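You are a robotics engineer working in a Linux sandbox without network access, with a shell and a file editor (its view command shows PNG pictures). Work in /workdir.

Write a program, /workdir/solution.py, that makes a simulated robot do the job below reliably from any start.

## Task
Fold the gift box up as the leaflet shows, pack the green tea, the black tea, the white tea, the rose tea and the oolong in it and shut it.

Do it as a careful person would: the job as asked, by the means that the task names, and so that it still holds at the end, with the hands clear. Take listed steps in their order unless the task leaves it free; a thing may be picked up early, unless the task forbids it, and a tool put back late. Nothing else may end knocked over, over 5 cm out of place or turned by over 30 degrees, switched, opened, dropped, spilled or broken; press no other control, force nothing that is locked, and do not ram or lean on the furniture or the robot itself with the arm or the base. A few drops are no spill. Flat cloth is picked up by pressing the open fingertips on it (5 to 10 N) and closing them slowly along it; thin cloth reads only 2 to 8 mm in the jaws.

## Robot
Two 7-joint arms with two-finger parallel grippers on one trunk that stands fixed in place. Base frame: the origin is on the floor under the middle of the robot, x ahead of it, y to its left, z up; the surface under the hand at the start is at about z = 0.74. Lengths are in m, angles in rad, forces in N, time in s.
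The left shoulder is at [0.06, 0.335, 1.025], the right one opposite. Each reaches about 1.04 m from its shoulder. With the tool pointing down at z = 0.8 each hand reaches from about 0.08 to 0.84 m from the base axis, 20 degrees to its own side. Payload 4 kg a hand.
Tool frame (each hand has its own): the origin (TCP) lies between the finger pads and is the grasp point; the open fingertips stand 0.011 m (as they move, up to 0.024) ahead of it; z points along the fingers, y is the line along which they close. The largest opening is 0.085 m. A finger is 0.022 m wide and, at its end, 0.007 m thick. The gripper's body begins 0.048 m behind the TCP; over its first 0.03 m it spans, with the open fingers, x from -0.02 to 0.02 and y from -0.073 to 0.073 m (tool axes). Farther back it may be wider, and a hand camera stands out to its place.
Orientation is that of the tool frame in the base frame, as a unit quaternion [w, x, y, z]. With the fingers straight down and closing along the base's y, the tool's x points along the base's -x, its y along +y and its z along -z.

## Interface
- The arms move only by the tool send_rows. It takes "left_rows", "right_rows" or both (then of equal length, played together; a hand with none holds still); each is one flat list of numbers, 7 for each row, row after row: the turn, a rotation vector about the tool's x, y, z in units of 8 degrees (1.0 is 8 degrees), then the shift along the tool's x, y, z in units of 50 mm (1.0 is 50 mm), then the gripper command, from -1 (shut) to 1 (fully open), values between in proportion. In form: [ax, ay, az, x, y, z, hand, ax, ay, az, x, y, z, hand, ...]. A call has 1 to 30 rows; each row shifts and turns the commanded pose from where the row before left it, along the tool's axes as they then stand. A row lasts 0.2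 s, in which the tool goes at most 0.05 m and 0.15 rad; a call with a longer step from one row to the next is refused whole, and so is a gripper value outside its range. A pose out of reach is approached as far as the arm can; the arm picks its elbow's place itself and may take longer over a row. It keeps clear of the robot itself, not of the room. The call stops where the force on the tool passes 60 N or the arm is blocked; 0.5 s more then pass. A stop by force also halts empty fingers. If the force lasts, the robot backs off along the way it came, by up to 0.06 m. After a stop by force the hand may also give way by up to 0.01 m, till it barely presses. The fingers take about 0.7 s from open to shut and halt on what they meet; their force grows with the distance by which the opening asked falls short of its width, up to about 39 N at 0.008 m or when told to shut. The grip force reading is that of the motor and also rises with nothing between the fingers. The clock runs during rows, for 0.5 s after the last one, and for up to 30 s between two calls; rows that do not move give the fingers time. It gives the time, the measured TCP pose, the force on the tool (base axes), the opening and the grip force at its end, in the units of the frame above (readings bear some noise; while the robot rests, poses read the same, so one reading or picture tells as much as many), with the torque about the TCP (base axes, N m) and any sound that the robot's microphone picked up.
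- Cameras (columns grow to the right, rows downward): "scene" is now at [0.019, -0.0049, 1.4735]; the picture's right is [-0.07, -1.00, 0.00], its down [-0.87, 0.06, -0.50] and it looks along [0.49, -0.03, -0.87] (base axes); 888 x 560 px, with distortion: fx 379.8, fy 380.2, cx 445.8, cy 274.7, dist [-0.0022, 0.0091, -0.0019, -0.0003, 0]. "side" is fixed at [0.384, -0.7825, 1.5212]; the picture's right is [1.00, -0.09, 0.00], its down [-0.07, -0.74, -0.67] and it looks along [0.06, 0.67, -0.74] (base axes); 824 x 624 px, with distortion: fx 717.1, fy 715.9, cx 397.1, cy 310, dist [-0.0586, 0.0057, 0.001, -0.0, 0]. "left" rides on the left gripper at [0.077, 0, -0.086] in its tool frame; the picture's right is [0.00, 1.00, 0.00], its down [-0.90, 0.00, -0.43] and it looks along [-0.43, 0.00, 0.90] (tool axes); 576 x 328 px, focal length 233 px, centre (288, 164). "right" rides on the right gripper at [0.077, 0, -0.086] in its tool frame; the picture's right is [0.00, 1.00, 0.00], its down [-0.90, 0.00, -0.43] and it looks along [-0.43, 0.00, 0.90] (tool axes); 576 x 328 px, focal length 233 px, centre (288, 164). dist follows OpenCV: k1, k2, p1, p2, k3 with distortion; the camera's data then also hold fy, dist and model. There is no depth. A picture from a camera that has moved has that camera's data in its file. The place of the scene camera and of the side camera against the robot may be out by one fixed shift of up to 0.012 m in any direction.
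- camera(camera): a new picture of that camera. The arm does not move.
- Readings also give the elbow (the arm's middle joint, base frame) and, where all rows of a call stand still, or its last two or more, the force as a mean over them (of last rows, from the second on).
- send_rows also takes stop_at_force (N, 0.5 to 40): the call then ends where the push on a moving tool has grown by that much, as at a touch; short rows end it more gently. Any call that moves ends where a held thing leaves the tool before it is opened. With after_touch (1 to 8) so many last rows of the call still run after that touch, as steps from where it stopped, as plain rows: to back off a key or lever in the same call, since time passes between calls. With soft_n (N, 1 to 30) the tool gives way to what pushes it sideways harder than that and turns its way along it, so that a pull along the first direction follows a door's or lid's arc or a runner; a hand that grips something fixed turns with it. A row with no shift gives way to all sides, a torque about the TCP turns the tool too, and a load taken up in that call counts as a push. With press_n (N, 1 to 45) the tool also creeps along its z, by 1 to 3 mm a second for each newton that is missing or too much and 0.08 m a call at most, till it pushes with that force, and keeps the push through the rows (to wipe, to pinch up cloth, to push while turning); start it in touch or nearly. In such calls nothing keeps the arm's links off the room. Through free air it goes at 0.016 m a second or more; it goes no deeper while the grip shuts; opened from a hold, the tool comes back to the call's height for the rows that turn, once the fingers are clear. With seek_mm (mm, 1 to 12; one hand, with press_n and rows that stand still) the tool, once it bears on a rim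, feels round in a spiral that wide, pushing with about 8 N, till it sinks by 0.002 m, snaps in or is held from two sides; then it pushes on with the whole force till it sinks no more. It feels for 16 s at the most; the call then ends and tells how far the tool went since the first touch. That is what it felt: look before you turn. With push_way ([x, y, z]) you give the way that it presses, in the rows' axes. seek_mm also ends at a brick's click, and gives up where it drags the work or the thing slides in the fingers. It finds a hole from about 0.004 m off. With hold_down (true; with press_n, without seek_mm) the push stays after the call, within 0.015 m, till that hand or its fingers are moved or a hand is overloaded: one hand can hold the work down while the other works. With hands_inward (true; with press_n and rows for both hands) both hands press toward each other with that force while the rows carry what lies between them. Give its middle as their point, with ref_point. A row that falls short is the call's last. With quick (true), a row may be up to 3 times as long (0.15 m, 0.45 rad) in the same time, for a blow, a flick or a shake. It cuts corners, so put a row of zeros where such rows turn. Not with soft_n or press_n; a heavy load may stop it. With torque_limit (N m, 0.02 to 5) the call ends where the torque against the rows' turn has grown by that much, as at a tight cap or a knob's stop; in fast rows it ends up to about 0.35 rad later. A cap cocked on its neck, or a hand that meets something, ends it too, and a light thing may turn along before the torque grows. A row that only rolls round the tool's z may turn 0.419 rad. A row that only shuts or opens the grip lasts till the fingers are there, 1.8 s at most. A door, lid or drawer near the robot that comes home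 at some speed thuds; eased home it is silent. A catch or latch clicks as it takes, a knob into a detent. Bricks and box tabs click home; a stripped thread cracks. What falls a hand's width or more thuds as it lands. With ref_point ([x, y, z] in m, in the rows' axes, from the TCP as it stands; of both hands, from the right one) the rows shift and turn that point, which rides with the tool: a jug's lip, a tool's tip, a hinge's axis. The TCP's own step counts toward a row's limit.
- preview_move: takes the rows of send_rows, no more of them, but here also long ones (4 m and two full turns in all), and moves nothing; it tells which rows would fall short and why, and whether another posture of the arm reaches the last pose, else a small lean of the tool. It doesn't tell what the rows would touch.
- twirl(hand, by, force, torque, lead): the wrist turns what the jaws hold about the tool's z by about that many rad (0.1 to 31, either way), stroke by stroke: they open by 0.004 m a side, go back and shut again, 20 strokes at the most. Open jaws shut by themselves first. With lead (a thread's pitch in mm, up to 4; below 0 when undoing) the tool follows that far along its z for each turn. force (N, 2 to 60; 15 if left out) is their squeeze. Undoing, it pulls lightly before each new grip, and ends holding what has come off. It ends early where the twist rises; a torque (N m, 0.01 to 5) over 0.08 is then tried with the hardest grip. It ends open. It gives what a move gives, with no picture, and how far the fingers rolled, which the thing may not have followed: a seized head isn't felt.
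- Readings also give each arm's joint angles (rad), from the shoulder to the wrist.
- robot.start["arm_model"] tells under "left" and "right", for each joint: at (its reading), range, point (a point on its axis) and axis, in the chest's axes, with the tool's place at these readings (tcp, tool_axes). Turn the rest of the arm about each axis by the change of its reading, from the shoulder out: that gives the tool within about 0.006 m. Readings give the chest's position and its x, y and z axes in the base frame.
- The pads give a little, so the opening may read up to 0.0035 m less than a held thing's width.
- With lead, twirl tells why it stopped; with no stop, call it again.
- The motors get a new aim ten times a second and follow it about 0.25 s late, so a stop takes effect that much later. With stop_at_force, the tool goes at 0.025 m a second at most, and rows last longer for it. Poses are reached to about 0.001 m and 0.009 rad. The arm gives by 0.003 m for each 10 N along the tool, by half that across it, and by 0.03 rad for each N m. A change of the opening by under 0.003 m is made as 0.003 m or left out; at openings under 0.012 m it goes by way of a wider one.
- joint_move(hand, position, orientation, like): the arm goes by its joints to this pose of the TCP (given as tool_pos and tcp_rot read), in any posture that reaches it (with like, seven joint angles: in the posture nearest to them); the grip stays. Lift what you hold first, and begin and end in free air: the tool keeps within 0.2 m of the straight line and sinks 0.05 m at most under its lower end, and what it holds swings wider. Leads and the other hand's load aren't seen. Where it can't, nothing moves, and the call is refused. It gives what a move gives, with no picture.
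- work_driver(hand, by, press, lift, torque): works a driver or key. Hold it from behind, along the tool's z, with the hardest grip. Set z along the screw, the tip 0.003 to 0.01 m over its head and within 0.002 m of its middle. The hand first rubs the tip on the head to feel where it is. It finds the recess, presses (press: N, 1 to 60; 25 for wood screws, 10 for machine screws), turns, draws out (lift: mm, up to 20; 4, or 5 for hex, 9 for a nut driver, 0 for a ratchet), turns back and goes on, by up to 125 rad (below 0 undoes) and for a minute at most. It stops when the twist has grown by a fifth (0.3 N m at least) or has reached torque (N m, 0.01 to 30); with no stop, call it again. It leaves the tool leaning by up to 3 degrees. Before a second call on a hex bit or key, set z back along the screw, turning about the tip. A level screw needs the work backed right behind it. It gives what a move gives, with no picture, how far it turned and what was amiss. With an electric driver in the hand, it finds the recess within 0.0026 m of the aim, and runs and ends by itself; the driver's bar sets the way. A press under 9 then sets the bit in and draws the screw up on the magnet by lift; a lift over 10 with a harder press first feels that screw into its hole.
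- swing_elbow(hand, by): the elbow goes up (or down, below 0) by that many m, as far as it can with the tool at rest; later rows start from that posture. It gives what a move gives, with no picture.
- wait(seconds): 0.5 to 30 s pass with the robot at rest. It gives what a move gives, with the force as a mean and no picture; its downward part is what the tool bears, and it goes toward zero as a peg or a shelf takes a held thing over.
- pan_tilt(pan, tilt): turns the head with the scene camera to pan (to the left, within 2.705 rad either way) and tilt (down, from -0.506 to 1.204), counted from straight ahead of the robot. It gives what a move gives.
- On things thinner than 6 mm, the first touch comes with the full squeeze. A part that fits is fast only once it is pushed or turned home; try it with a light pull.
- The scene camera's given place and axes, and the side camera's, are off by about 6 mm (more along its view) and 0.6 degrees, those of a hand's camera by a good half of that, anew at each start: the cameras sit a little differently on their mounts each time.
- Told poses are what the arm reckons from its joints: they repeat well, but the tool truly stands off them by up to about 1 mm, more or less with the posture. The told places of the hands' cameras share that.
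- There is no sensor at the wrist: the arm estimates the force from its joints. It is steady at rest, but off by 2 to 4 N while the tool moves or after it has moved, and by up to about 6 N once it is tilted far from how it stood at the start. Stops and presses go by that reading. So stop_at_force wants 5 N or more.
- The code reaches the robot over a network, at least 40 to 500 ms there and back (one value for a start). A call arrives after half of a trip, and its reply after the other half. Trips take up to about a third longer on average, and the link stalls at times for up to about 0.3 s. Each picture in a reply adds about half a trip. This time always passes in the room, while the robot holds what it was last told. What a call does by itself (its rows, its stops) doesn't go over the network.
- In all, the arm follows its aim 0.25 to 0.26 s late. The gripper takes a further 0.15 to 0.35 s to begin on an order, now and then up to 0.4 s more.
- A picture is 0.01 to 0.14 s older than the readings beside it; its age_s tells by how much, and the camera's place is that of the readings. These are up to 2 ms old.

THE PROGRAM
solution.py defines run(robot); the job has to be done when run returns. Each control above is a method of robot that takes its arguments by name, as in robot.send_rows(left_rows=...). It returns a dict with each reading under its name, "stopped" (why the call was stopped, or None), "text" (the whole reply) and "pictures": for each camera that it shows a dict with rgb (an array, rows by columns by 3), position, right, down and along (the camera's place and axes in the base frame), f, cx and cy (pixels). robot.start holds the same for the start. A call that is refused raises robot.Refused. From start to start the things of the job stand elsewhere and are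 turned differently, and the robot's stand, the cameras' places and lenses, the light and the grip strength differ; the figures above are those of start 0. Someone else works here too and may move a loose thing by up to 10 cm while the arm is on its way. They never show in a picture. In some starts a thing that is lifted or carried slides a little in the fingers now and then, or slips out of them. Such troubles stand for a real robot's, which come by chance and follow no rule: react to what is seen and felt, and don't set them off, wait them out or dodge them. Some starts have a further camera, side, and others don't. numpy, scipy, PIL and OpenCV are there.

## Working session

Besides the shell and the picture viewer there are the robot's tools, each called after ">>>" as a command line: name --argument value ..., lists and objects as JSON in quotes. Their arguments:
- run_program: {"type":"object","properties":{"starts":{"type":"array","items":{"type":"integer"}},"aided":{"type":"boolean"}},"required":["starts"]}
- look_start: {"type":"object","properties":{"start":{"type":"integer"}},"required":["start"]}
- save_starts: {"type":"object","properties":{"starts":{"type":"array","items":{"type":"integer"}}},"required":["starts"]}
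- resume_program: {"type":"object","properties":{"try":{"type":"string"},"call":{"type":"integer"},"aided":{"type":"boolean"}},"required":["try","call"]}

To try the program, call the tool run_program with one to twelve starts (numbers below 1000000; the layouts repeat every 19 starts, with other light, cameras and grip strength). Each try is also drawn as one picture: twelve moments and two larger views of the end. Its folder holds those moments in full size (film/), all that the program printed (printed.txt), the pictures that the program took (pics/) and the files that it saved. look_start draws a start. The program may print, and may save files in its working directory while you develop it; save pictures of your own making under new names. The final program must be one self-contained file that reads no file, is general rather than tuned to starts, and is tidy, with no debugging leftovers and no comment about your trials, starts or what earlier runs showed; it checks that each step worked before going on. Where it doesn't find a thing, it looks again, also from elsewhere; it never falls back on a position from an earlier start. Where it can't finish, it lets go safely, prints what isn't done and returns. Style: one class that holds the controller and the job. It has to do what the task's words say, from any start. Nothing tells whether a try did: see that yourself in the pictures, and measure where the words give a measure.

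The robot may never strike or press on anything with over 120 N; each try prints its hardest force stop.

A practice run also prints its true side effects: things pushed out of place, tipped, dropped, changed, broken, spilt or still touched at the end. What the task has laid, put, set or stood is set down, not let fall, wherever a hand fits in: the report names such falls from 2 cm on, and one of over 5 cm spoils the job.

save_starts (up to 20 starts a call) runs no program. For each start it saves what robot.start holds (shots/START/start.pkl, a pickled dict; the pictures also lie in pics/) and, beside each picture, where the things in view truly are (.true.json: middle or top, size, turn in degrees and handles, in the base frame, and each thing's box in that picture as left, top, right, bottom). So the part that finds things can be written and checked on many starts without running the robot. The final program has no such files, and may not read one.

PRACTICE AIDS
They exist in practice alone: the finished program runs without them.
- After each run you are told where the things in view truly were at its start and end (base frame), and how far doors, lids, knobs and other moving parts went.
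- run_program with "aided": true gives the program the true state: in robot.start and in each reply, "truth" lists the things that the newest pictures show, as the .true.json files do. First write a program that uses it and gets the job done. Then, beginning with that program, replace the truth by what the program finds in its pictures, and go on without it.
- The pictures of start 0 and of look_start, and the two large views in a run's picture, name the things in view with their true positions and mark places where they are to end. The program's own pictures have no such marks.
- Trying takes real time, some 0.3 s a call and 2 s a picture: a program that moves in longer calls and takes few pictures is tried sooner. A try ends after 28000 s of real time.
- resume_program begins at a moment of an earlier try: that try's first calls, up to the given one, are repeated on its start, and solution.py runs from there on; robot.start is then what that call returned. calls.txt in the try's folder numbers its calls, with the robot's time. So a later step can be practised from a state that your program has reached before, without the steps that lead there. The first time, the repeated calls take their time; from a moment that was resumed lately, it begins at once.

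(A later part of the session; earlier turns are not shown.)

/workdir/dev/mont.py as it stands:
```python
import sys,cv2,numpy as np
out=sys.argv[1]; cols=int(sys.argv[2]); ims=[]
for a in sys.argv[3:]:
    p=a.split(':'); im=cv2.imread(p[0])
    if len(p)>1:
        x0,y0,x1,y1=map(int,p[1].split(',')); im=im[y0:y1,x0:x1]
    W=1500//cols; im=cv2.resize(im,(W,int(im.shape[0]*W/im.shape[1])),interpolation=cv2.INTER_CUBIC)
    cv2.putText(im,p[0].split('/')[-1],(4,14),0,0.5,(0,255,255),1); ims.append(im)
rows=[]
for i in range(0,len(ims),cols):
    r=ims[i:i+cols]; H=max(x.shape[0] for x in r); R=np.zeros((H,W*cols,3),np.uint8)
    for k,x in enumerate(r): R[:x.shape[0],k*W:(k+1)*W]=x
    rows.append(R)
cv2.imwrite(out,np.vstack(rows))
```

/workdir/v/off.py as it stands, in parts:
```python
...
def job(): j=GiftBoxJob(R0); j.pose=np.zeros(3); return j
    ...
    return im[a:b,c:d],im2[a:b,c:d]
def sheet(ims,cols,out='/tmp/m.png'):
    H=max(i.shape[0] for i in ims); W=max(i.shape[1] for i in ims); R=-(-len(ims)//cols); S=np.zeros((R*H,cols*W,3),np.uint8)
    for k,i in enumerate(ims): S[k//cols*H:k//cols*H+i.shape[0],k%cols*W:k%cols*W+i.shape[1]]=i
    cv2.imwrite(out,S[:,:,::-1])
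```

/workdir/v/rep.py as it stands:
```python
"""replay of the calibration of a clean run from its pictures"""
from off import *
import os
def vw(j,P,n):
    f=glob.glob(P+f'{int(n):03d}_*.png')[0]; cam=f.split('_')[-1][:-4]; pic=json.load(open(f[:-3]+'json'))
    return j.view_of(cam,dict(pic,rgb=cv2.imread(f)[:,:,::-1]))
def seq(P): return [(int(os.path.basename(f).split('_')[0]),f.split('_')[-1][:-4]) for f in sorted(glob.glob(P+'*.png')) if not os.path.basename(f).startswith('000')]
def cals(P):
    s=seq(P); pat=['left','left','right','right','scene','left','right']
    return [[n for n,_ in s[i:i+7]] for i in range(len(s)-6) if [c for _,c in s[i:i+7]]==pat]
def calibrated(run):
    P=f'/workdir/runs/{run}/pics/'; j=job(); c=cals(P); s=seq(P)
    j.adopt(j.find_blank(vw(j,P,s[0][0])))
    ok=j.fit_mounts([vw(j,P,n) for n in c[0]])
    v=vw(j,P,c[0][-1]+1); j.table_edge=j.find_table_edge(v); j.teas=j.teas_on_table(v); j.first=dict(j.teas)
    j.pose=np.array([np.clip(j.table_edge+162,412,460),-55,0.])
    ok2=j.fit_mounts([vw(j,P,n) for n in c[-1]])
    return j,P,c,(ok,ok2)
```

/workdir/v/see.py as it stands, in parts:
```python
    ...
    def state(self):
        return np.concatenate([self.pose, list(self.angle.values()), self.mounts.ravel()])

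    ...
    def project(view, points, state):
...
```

```bash
cd /workdir && cat v/fold.py
```

```text
    # ------------------------------------------------------------------ folding

    def crease(self, u, v, outward, camera):
        """Makers of waypoints in the upright plane across a crease that lies on the table: out is
        the distance beyond the crease, and tilt leans the hand's top outward."""
        normal = yawed(outward)[:, 0]

        def spot(out, up):
            return np.array([u, v, up]) + out * normal

        def rot(tilt):
            return hand_down(camera, tilt, outward)

        def pad(out, up, tilt, opening=OPEN, rows=1):
            offset = (0, np.sign(rot(tilt)[:, 1] @ normal) * opening / 2, 0)
            return self.at(spot(out, up), rot(tilt), opening, rows, offset)

        def tip(out, up, tilt, rows=1):
            return self.at(spot(out, up), rot(tilt), 0, rows)

        def ball(angle, radius, tilt, depth=0, rows=1):
            centre = spot(*on_panel(angle, radius, HALF + TIP_RADIUS - depth))
            return self.ball_at(centre, rot(tilt), rows)

        return SimpleNamespace(pad=pad, tip=tip, ball=ball)

    def catch_edge(self, hand, crease, width, preload, attempt):
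        """Set the outer finger of the open jaws on the table, more firmly at each attempt, and its
        pad against a panel's edge."""
        low = -2 - attempt
        self.go(hand, crease.pad(width + 7, 5, 5, rows=2), crease.pad(width + 7, low, 5, rows=2),
                crease.pad(width - preload, low, 5, rows=3), step=30)

    def fold_over(self, hand, panel, u, v, width, top, preload, attempt):
        """Fold a side or a wing so far inward that it springs back to upright."""
        side, holder = SIGN[hand], OTHER[hand]
        crease = self.crease(u, side * v, 90 * side, 180)
        hold = (u, -25 * side if "wing" in panel else -5 * side)
        lean = hand_down(180, 28, -90 * side)
        flat = self.angle[panel] < 22
        self.begin({holder: self.at((*hold, 70), lean),
                    hand: crease.pad(width + 7, 60, 5) if flat else crease.tip(width + 14, 60, 30)})
        self.hold_down(holder, *hold, lean, 42, (0, 7 * side))
        if flat:
            self.catch_edge(hand, crease, width, preload, attempt)
            self.go(hand, *(crease.pad(*on_panel(a, width - preload * min(1, (100 - a) / 60)), 5 + a / 4)
                            for a in np.linspace(10, 76, 7)))
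            self.go(hand, crease.pad(width + 5, 24, 25), crease.pad(width + 12, 42, 30),
                    crease.tip(width + 14, 42, 30, 4))
        lever = 0.7 * width
        self.go(hand, crease.tip(width + 10, 3, 30, 2), crease.tip(width - 2, 3, 30))
        self.go(hand, *(crease.ball(a, lever, 30, 2.8) for a in np.linspace(45, top, 8)),
                crease.ball(top, lever, 30, 2.8, rows=20))
        self.go(hand, *(crease.ball(a, lever, 30) for a in np.linspace(top - 15, 65, 5)),
                crease.tip(30, 65, 10))

    def fold_side(self, hand, attempt):
        self.fold_over(hand, hand + " side", 0, 91.5, 43, 158, 14 + 2 * attempt, attempt)

    def fold_wing(self, hand, attempt):
        self.fold_over(hand, hand + " wing", 212, 86.6, 34.4, 156 + 6 * attempt, 17 + 2 * attempt, attempt)

    def fold_ears(self, hand, attempt):
        """Sweep both ears of a side inward and pinch each back against the side, so that it
        springs to square; then set the side upright."""
        side, holder = SIGN[hand], OTHER[hand]
        lean, down = hand_down(180, 28, -90 * side), hand_down()
        ends = [end for end, name in ((-1, " front ear"), (1, " back ear"))
                if not self.ear_is_in(hand + name)]

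        def jaws(end, u, v, z, opening=40, rows=1):
            point = (end * (78.3 + u), side * (v + opening / 2), z)
            return self.at(point, down, opening, rows)

        self.begin({holder: self.at((0, -5 * side, 70), lean),
                    hand: jaws(ends[0] if ends else 1, 36, 145, 60)})
        self.hold_down(holder, 0, -5 * side, lean, 25)
        pinch = 14 - attempt
        for end in ends:
            self.go(hand, jaws(end, 36, 145, 60))
            self.go(hand, *(jaws(end, *point) for point in (
                (36, 145, 22), (37, 120, 22), (38, 100, 9), (36, 75, 9), (28, 66, 9), (-22, 66, 12))), step=20)
            self.go(hand, *(jaws(end, -22, 92 - gap, 14, gap, rows)
                            for gap, rows in ((30, 2), (20, 2), (pinch, 14))))
            self.go(hand, jaws(end, -22, 66, 14, rows=3), jaws(end, 5, 66, 20), jaws(end, 22, 66, 22),
                    jaws(end, 22, 66, 60), step=20)
        tilted = hand_down(180, 15, 90 * side)
        self.go(hand, *(self.at((0, side * v, z), tilted, rows=rows) for v, z, rows in (
            (120, 62, 1), (120, 30, 1), (95, 30, 3), (95, 30, 2), (120, 30, 1), (120, 62, 1))))

    def on_front(self, angles, radius, v, rot, depth=0, rows=1):
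        """Waypoint with the shut fingertips on the outer face of the inner wall, given the angles
        of the front wall, the wall top and the inner wall."""
        point = np.array([-81.5, HALF])
        for total, length in zip(np.cumsum(angles), (43, 6.7, radius)):
            c, s = cos_sin(total)
            point += length * np.array([-c, s])
        point -= (HALF + TIP_RADIUS - depth) * np.array([s, c])
        return self.ball_at((point[0], v, point[1]), rot, rows)

    def crease_front(self, attempt):
        """Bend the inner wall up while the front wall lies flat, so that it stands as a hook."""
        lean = hand_down(270, 35, 0)
        crease = self.crease(-124.5, 0, 180, 90)
        width, preload = 46.5, 9 + 2 * attempt
        self.begin({"left": self.at((0, 0, 65), lean), "right": crease.pad(width + 7, 60, 5)})
        self.hold_down("left", 0, 0, lean, 38, (-5, 0))
        self.catch_edge("right", crease, width, preload, attempt)
        self.go("right", *(crease.pad(*on_panel(a, width - preload), min(5, 10 - a / 4))
                           for a in (10, 20, 30, 40, 50, 55)))
        self.go("right", crease.pad(width + 5, 22, 10), crease.pad(width + 18, 30, 20),
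                crease.tip(width + 20, 34, 20, 4))
        self.go("left", self.at((0, 0, 30), lean), self.at((-102, 0, 70), lean))
        self.hold_down("left", -102, 0, lean, 30)

        def rot(bend):
            return hand_down(90, 27 + 0.11 * bend, 180)

        def push(bend, depth, rows):
            return self.on_front((0, bend, 15), 35.5 - bend / 10, 0, rot(bend), depth, rows)

        self.go("right", self.ball_at((-185, 0, 9), hand_down(90, 20, 180)),
                self.ball_at((-165, 0, 9), rot(10), 2))
        self.go("right", *(push(bend, 3.9, 2) for bend in (25, 45, 65, 85, 100)), push(100, 3.9, 3))
        self.go("right", *(push(bend, 0, 1) for bend in (80, 60, 35)), crease.tip(55, 20, 22),
                crease.tip(60, 70, 20))
        self.go("left", self.at((-102, 0, 30), lean), self.at((-60, 0, 70), lean))

    def roll_front(self, attempt):
        """Raise the front wall with the right hand and roll the inner wall over the ears with the
        left; then the right pinches the two walls together and the left presses the tabs home."""
        lean, roller, presser = hand_down(270, 35, 0), hand_down(270, 40, 0), hand_down(180, 45, 90)
        crease = self.crease(-81.5, -30, 180, 90)
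        self.begin({"left": self.at((0, 10, 65), lean), "right": crease.pad(92, 70, 25)})
        self.hold_down("left", 15, 0, lean, 30, (-3, 0))
        raised = self.angle["front wall"]
        if raised < 20:
            self.go("right", crease.pad(86, 35, 33, rows=2), crease.pad(68, 14, 33, rows=2),
                    crease.pad(56, 4.5, 33, rows=2), crease.pad(50, 3.3, 33, rows=2),
                    crease.pad(45, 1.5, 33, rows=2), crease.pad(40, 1, 33, rows=2))
            if np.linalg.norm(self.measured("right")[0] - self.aim["right"][0]) > 16:
                raise RuntimeError("the finger does not get under the front wall")
        else:
            out, up = on_panel(raised - 15, 39)
            self.go("right", crease.pad(out + 40, up + 40, 36), crease.pad(out + 12, up, 36, rows=2))
        self.go("right", *(crease.pad(*on_panel(a, radius), 33 + 0.12 * a, rows=3) for a, radius in (
            (12, 39), (25, 38), (40, 37), (55, 36), (70, 36), (87, 36)) if a > raised - 15))

        def outer(*stages):
            for stage in stages:
                self.go("right", crease.pad(*stage))

        def press(z, rows=1):
            return self.ball_at((-78, 72, z + TIP_RADIUS), presser, rows)

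        outer((0.5, 36, 45, 40, 6), (0.5, 36, 35, 37, 2), (0.5, 36, 25, 36, 2), (0.5, 35, 14, 35, 2))
        self.go("left", self.at((5, 15, 50), lean), self.on_front((87, 88, 15), 28, 15, roller, -14),
                self.on_front((87, 88, 15), 28, 15, roller, 4.4, 3))
        outer((1, 35, 5, 55, 3))
        for bend, depth in ((30, 3.3), (45, 3.9), (58, 4.4)):
            self.go("left", self.on_front((90, 92, bend), 28, 15, roller, depth, 2))
        outer((3, 35, 0, 50, 2), (3, 4.5, 0, 50, 4), (2, 4.5, 0, 36, 2), (1.5, 4.5, 0, 28, 2), (1.5, 5, 0, 24, 2))
        self.go("left", self.ball_at((-30, 15, 35), roller, 2), self.ball_at((-15, 25, 70), lean),
                self.ball_at((0, 100, 75), presser), press(62))
        self.clicks = 0
        outer((1.5, 6, 0, 20, 2))
        self.pinch_front(crease)
        outer((1.5, 3, 0, 5, 3))
        self.go("left", press(54))
        for z in (39, 34, 30):
            self.go("left", press(z, 4))
            for gap in (10, 5):     # easing the pinch lets the inner wall slip down
                if self.clicks < 2:
                    outer((1.5, 3, 0, gap, 5))
            if self.clicks >= 2:
                break
        self.locked = self.clicks >= 2
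        outer((3, 3, 0, 14, 4))
        self.go("left", press(40, 2))
        outer((30, 6, 0, 75, 5), (30, 65, 0, 75, 2))
        self.go("left", press(70, 3))

    def pinch_front(self, crease):
        """Squeeze the inner wall against the front wall low down, again and again till its tabs have
        scraped over the floor to their slots."""
        place, rot, _, _ = crease.pad(1.5, 7, 0, 9.5)
        for _ in range(6):
            self.go("right", (place, rot, 0, 10))
            if self.opening("right") < 11.5:
                return
            self.go("right", (place, rot, self.opening("right") + 4, 3))
        raise RuntimeError("the inner wall does not come down")

    def lock_front(self, attempt):
        """Pinch a front wall together whose tabs have not clicked, and press it home."""
        crease = self.crease(-81.5, -30, 180, 90)
        self.begin({"right": crease.pad(12, 70, 0, 50)})
        self.go("right", crease.pad(12, 5, 0, 50), crease.pad(3, 5, 0, 36, 3), step=20)
        self.pinch_front(crease)
        self.go("right", crease.pad(9, 7, 0, 24, 4), crease.pad(9, 70, 0, 24))
        self.press_front(attempt)

    def press_front(self, attempt):
        """Press on the top of the front wall, and feel that it has gone all the way down."""
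        down = hand_down()
        self.begin({"right": self.at((-74, 0, 70), down)})
        self.go("right", self.at((-74, 0, 52), down), self.at((-74, 0, 27 - 2 * attempt), down, rows=10))
        self.locked = self.measured("right")[0][2] - finger_length(0) < TABLE + 47.5
        self.go("right", self.at((-74, 0, 70), down, rows=2))

    def drag_tray(self):
        """Take the front wall in the right hand and slide the tray to its place."""
        down = hand_down(90)
        self.begin({"right": self.at((-78, 0, 70), down, 40)})
        self.go("right", self.at((-78, 0, 25), down, 40), self.at((-78, 0, 25), down, 7, 5), step=25)
        self.pose, self.locked = self.place.copy(), False
        self.go("right", self.at((-78, 0, 25), down, 7, 4), step=20)
        self.go("right", self.at((-78, 0, 25), down, 40, 4), self.at((-78, 0, 80), down, 40))

    def fold_flap(self, attempt):
        """Fold the lid's flap in only so far that it stays springy: its spring holds the lid shut."""
        lean = hand_down(180, 25, 180)
        crease = self.crease(278, 0, 0, 90)
        width, preload = 33, 17 + 2 * attempt
        self.begin({"left": self.at((160, 0, 70), lean), "right": crease.pad(width + 8, 70, 5)})
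        self.hold_down("left", 160, 0, lean, 42, (7, 0))
        self.catch_edge("right", crease, width + 1, preload + 1, attempt)
        self.go("right", *(crease.pad(*on_panel(a, width - preload * min(1, (130 - a) / 90)), 5)
                           for a in np.linspace(10, 76, 7)))
        self.go("right", *(crease.pad(*on_panel(a, width - 6), 5, rows=rows)
                           for a, rows in ((90, 1), (105, 1), (120, 1), (120, 15))))
        self.go("right", crease.pad(15, 24, 5), crease.pad(32, 24, 5), crease.pad(32, 70, 5))

    def raise_back(self, attempt):
        """Hold the tray by its front wall and swing the back wall up by the lid's flap."""
        grip, lean = np.array([-78, 48, 27.0]), hand_down(270, 40, 90)
        back = -lean[:, 2]

        def by_flap(wall, pull, opening=0, up=0, out=0, rows=1):
            c, s = cos_sin(wall)
            crease = np.array([81.5, 0, HALF]) + (196.5 + pull) * np.array([c, 0, s])
            tilt = turn((0, 1, 0), -0.48 * wall)
            return self.at(crease + tilt @ (out, 0, 12 + up), tilt @ hand_down(90), opening, rows)

        start = max(0, self.angle["back wall"] + 0.78 * self.angle["lid"])
        self.begin({"left": self.at(grip + 70 * back, lean, 30), "right": by_flap(start, 0, 50, 90, 7)})
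        self.go("left", self.at(grip, lean, 30), self.at(grip, lean, 7, 4), step=30)
        self.place[0] = PACK_X
        self.pose, self.locked = self.place.copy(), False
        self.move({"left": [self.at(grip, lean, 7, 4)], "right": [by_flap(start, 0, 50, 60, 7, 4)]}, step=20)
        self.go("right", by_flap(start, 0, 50, out=7), by_flap(start, 0, rows=5), step=30)
        self.go("right", *(by_flap(wall, 4) for wall in (start, *range(10, 91, 10), 98, 107) if wall >= start))
        self.go("right", self.still("right", 3))
        self.go("right", *(by_flap(wall, 2) for wall in range(95, 54, -10)), by_flap(48, 1),
                by_flap(48, 1, 40, rows=4), by_flap(48, 1, 40, 50))
        self.go("left", self.at(grip, lean, 20, 4), self.at(grip + 110 * back, lean, 20))

    def shut_lid(self, attempt):
        """Draw the lid down with the rear finger of the open right hand while the front finger
        tucks the flap in; the left hand keeps the tray from sliding, first in front, then behind."""
        front_rot = turn((1, 0, 0), -25) @ hand_down(180, 26, 180)
        round_rot, back_rot = hand_down(180, 10, 90), hand_down(180, 35, 90)
        stop = np.array([-83.5, 10, 22]) + 11 * front_rot[:, 0]

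        def on_lid(wall, lid, distance):
            c, s = cos_sin(wall + lid)
            return (np.array([81.5, 0]) + on_panel(wall, 43, 0)
                    + distance * np.array([c, s]) + HALF * np.array([s, -c]))

        def rear(point, tilt, opening, rows=1):
            return self.at((point[0], -15, point[1]), hand_down(90, tilt, 180), opening, rows,
                           offset=(0, opening / 2, 0))

        def behind_lid(wall, lid, gap=0, up=0):
            point = on_lid(wall, lid, 154.5) - (0, 24) if wall + lid < 92 else on_lid(wall, lid, 130)
            return rear(point + (gap, up), 0, 66)

        def clamp(ajar, flap, press, rows):
            out, up = on_panel(flap, 20)
            out += 153.5 - 129
            return rear(on_lid(90, 90 - ajar, 129 - press), np.degrees(np.arctan2(up, out)) - ajar,
                        np.hypot(out, up), rows)

        wall, lid = self.angle["back wall"], self.angle["lid"] + 2
        high = behind_lid(wall, lid, 18, 70)
        self.approach({"right": (high[0] + (0, -190, 0), *high[1:])})
        self.begin({"left": self.at(stop + (-10, 0, 60), front_rot), "right": high})
        self.move({"left": [self.at(stop + (-6, 0, 0), front_rot), self.at(stop, front_rot)],
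                   "right": [behind_lid(wall, lid, 18)]})
        self.go("right", *(behind_lid(a, lid) for a in np.linspace(wall, max(wall, 80), 6)))
        self.go("right", *(behind_lid(90, max(a, lid - 5)) for a in (5, 12, 20, 28, 36)))
        self.go("right", *(rear(on_lid(90, max(a, lid - 5), 131), 0, 58) for a in (44, 52, 60)))
        self.go("left", self.at(stop + (-15, 10, 4), front_rot),
                self.at((-125, 60, 30), turn((1, 0, 0), -15) @ hand_down(180, 12, 180)),
                self.at((-110, 140, 50), round_rot))
        self.move({"right": [rear(on_lid(90, 68, 131), 0, 58, 3)],
                   "left": [self.at((105, 150, 70), round_rot)]})
        self.go("left", self.at((105, -10, 70), back_rot), self.at((103, -10, 26), back_rot),
                self.at((94, -10, 26), back_rot, rows=2))
        self.go("right", rear(on_lid(90, 73, 129), 8, 58, 2), clamp(17, 45, 0, 3))
        self.move({"right": [clamp(17, a, 4.5 * (a - 60) / 43, 2) for a in (60, 75, 90, 103)],
                   "left": [self.at((89.5, -10, 26), back_rot, rows=8)]})
        self.go("right", *(clamp(ajar, 103, 4.5, 2) for ajar in (14, 11, 9)))
        for ajar in (7, 5, 3, 1, 0):
            point = on_lid(90, 90 - ajar, 126.8 - 0.2 * ajar)
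            self.move({"right": [rear(point, np.degrees(np.arcsin((point[1] - 48.5) / 31)), 31, 2)],
                       "left": [self.at((94 - 0.75 * max(ajar - 3, 0), -10, 26), back_rot, rows=2)]})
        self.go("right", self.still("right", 3), rear((-45, 60), 0, 31, 4), rear((-45, 110), 0, 31))
        self.go("left", self.at((110, -10, 26), back_rot, rows=3), self.at((110, 60, 110), back_rot))
```

```bash
cd /workdir/v && cat > t34.py <<'E'
from rep import *
runs=sorted([r for r in os.listdir('/workdir/runs') if r[:3] in('116','117','118')])
A=[];B=[]
for run in runs:
    P=f'/workdir/runs/{run}/pics/'; j=job(); sc=[n for n,c in seq(P) if c=='scene']
    for n,L in ((sc[-2],A),(sc[-1],B)):
        v=vw(j,P,n); c=j.project(v,np.array([425.,-55,770]),j.state()).astype(int)
        im=cv2.resize(v.rgb[c[1]-58:c[1]+58,c[0]-62:c[0]+62].astype(np.uint8),None,fx=2.4,fy=2.4,interpolation=cv2.INTER_CUBIC)
        cv2.putText(im,run[-2:],(3,18),0,0.7,(255,255,0),2); L.append(im)
sheet(A,5,'/tmp/m.png'); sheet(B,5,'/tmp/m2.png')
E
python3 t34.py
```

```text
(no output)
```

View /tmp/m.png

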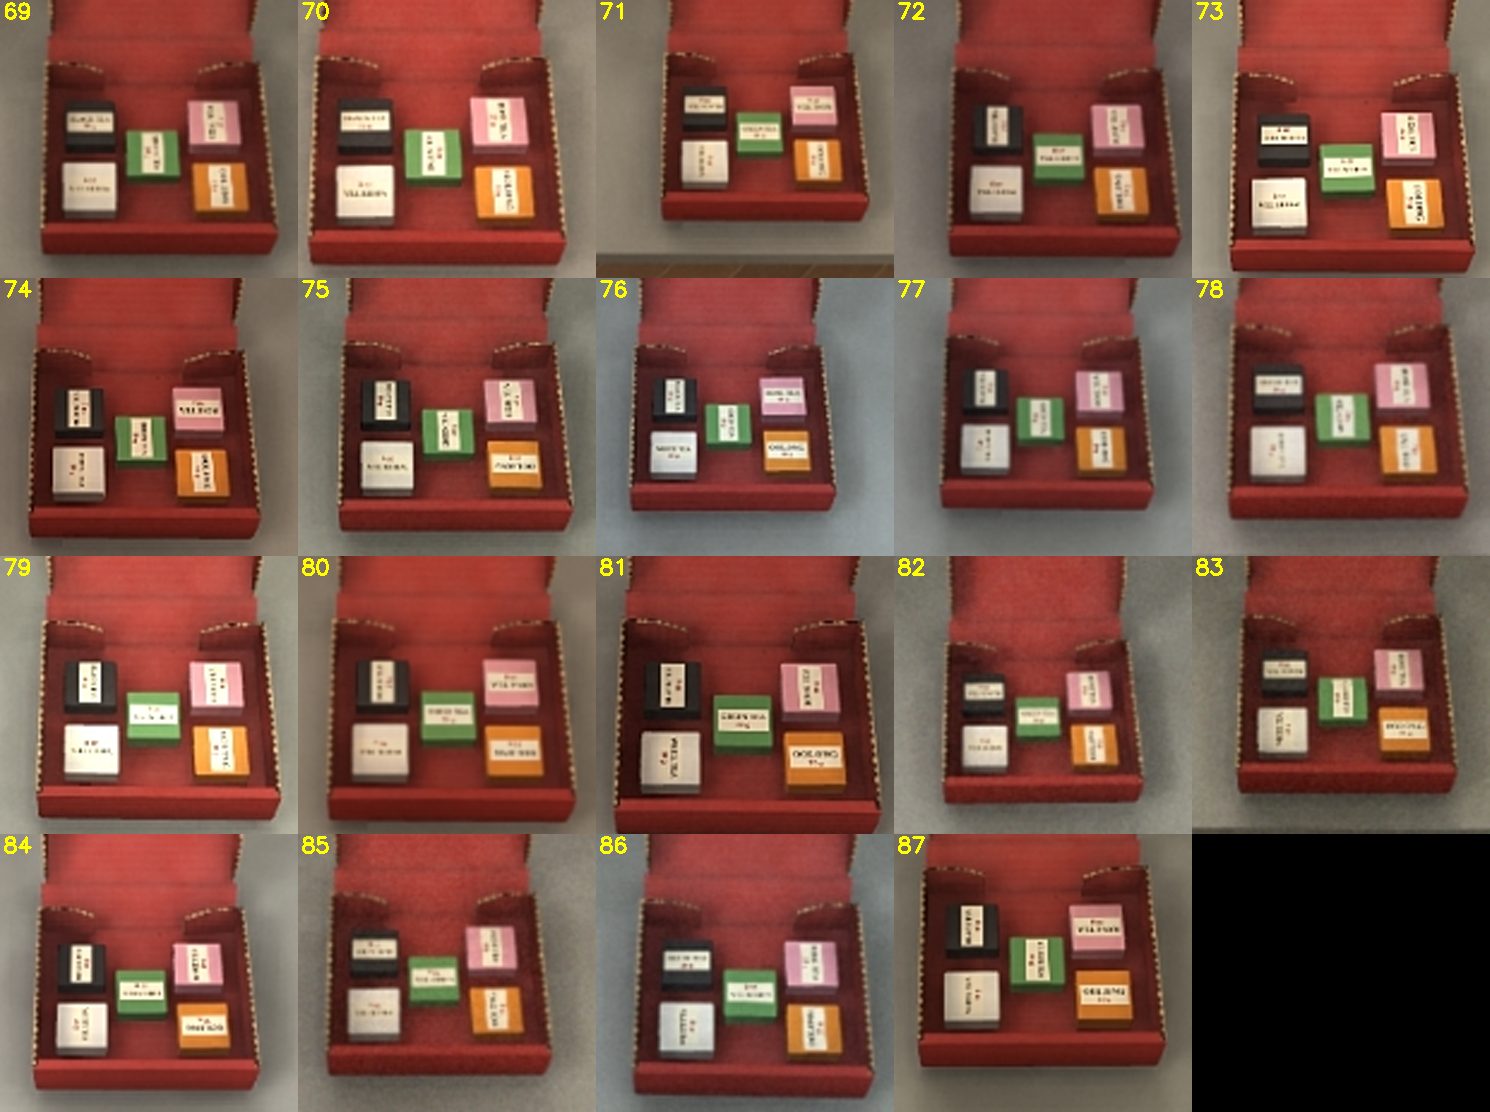

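View /tmp/m2.png

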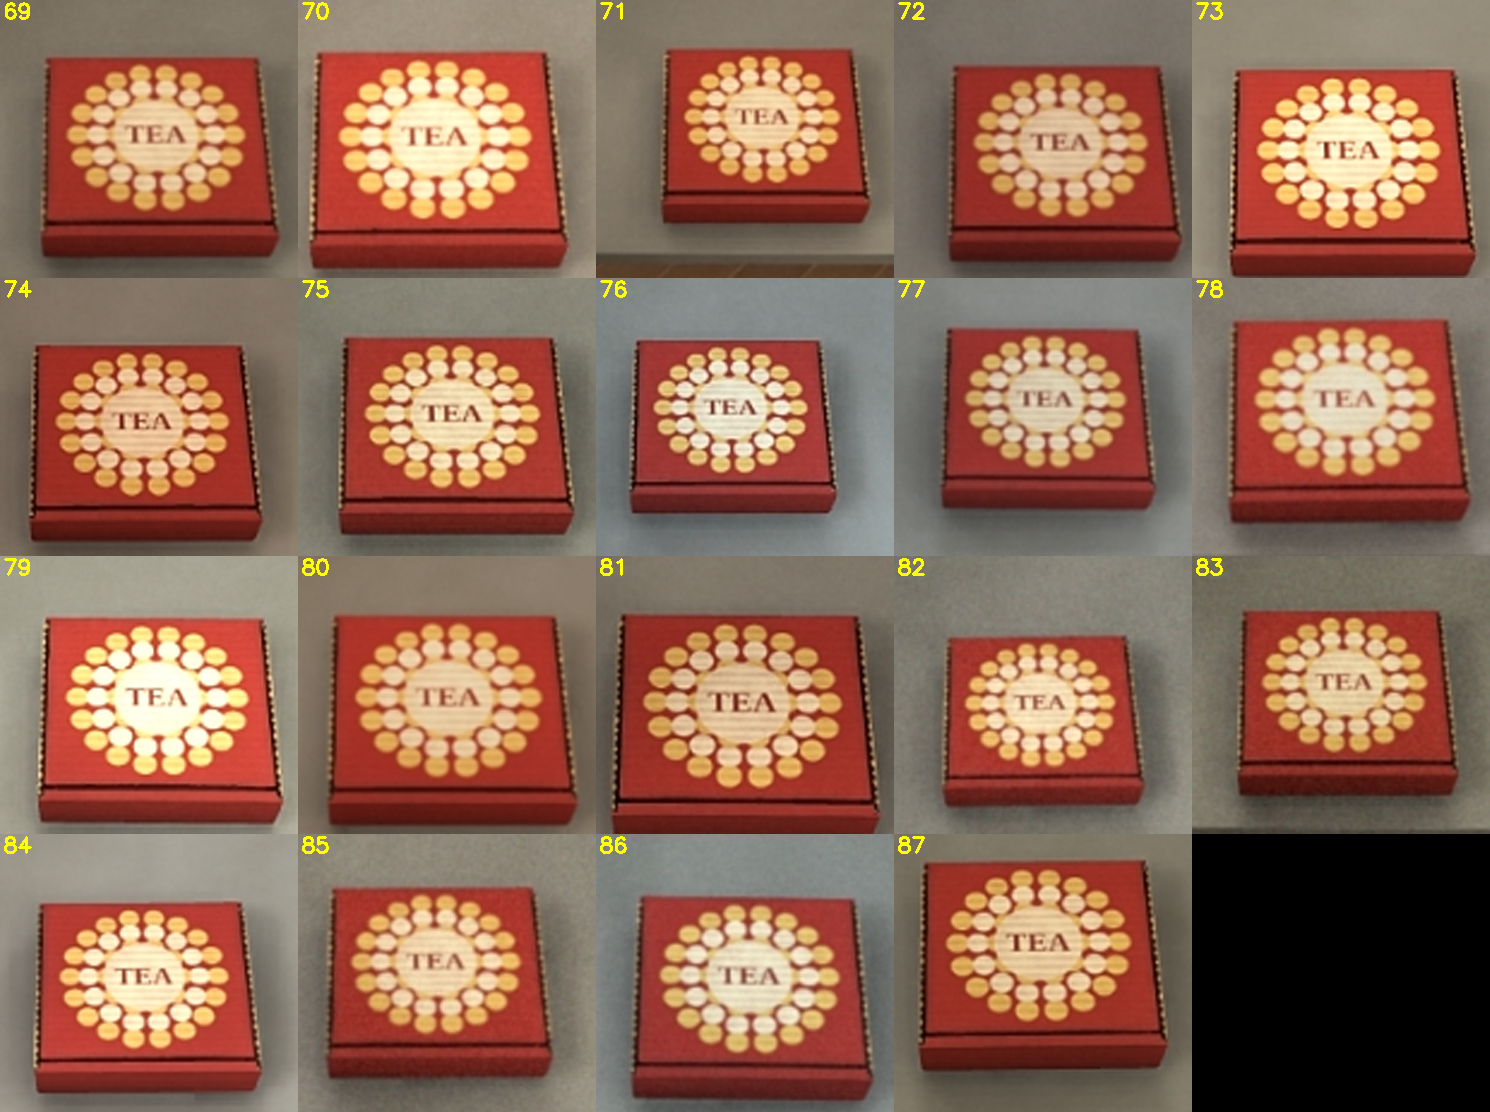

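```bash
cd /workdir && cmp solution.py v/sol_116.py && cmp solution.py runs/118_start87/solution.py && echo "same as tried"; grep -n -i -E "open\(|pickle|truth|imwrite|imread|np\.load|np\.save|debug|trial run|start [0-9]|aided|^class |^def run|print\(" solution.py; python3 -m pyflakes solution.py 2>&1 | head; cd v; python3 - <<'E'
from rep import *
for run in ('117_start75','118_start82','118_start87'):
    P=f'/workdir/runs/{run}/pics/'; s=seq(P)
    print(run,[(a,b,c[0]) for (a,ca),(b,cb),c in zip(s,s[1:],s[2:]) if ca==cb!='scene' and b==a+2 and c[0]-b<=5 and c[1]=='scene'], [(a,ca,b) for (z,cz),(a,ca),(b,cb) in zip(s,s[1:],s[2:]) if ca!='scene' and cb=='scene' and b-a<=4 and a-z>=3 and cz=='right'])
E
```

```text
same as tried
138:class GiftBoxJob:
1355:                print(f"{what}: {trouble}")
1358:                print(f"{what}: {trouble}")
1419:                print(f"Stopped: {trouble}. Not done: {', '.join(list(stages)[index:])}.")
1422:        print("The box is folded, packed and shut.")
1425:def run(robot):
python3.13: No module named pyflakes
117_start75 [(23, 25, 29), (336, 338, 343)] [(14, 'right', 16), (92, 'right', 94)]
118_start82 [(325, 327, 332), (382, 384, 387)] [(14, 'right', 16), (79, 'right', 81)]
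118_start87 [(310, 312, 317), (337, 339, 342)] [(14, 'right', 16), (62, 'right', 64)]
```

```bash
cd /workdir/runs && python3 ../dev/mont.py /tmp/m.png 3 117_start75/pics/023_left.png 118_start82/pics/382_right.png 118_start87/pics/337_left.png 117_start75/pics/025_left.png 118_start82/pics/384_right.png 118_start87/pics/339_left.png
```

```text
(no output)
```

View /tmp/m.png

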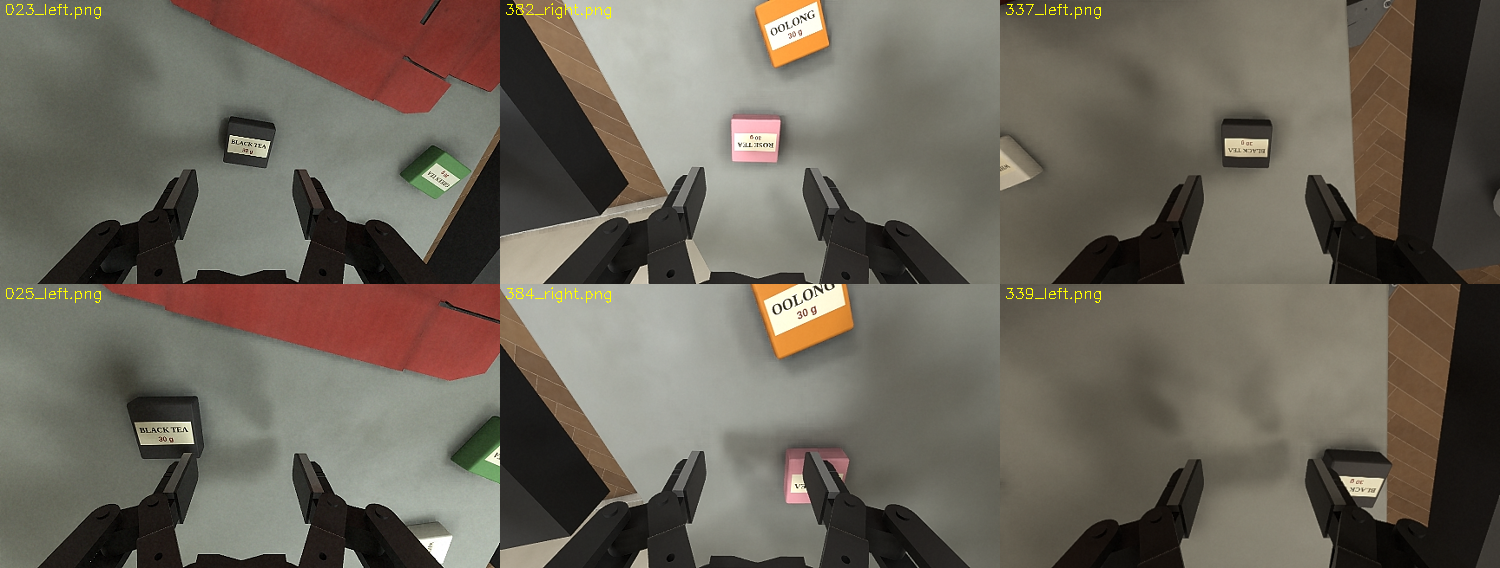

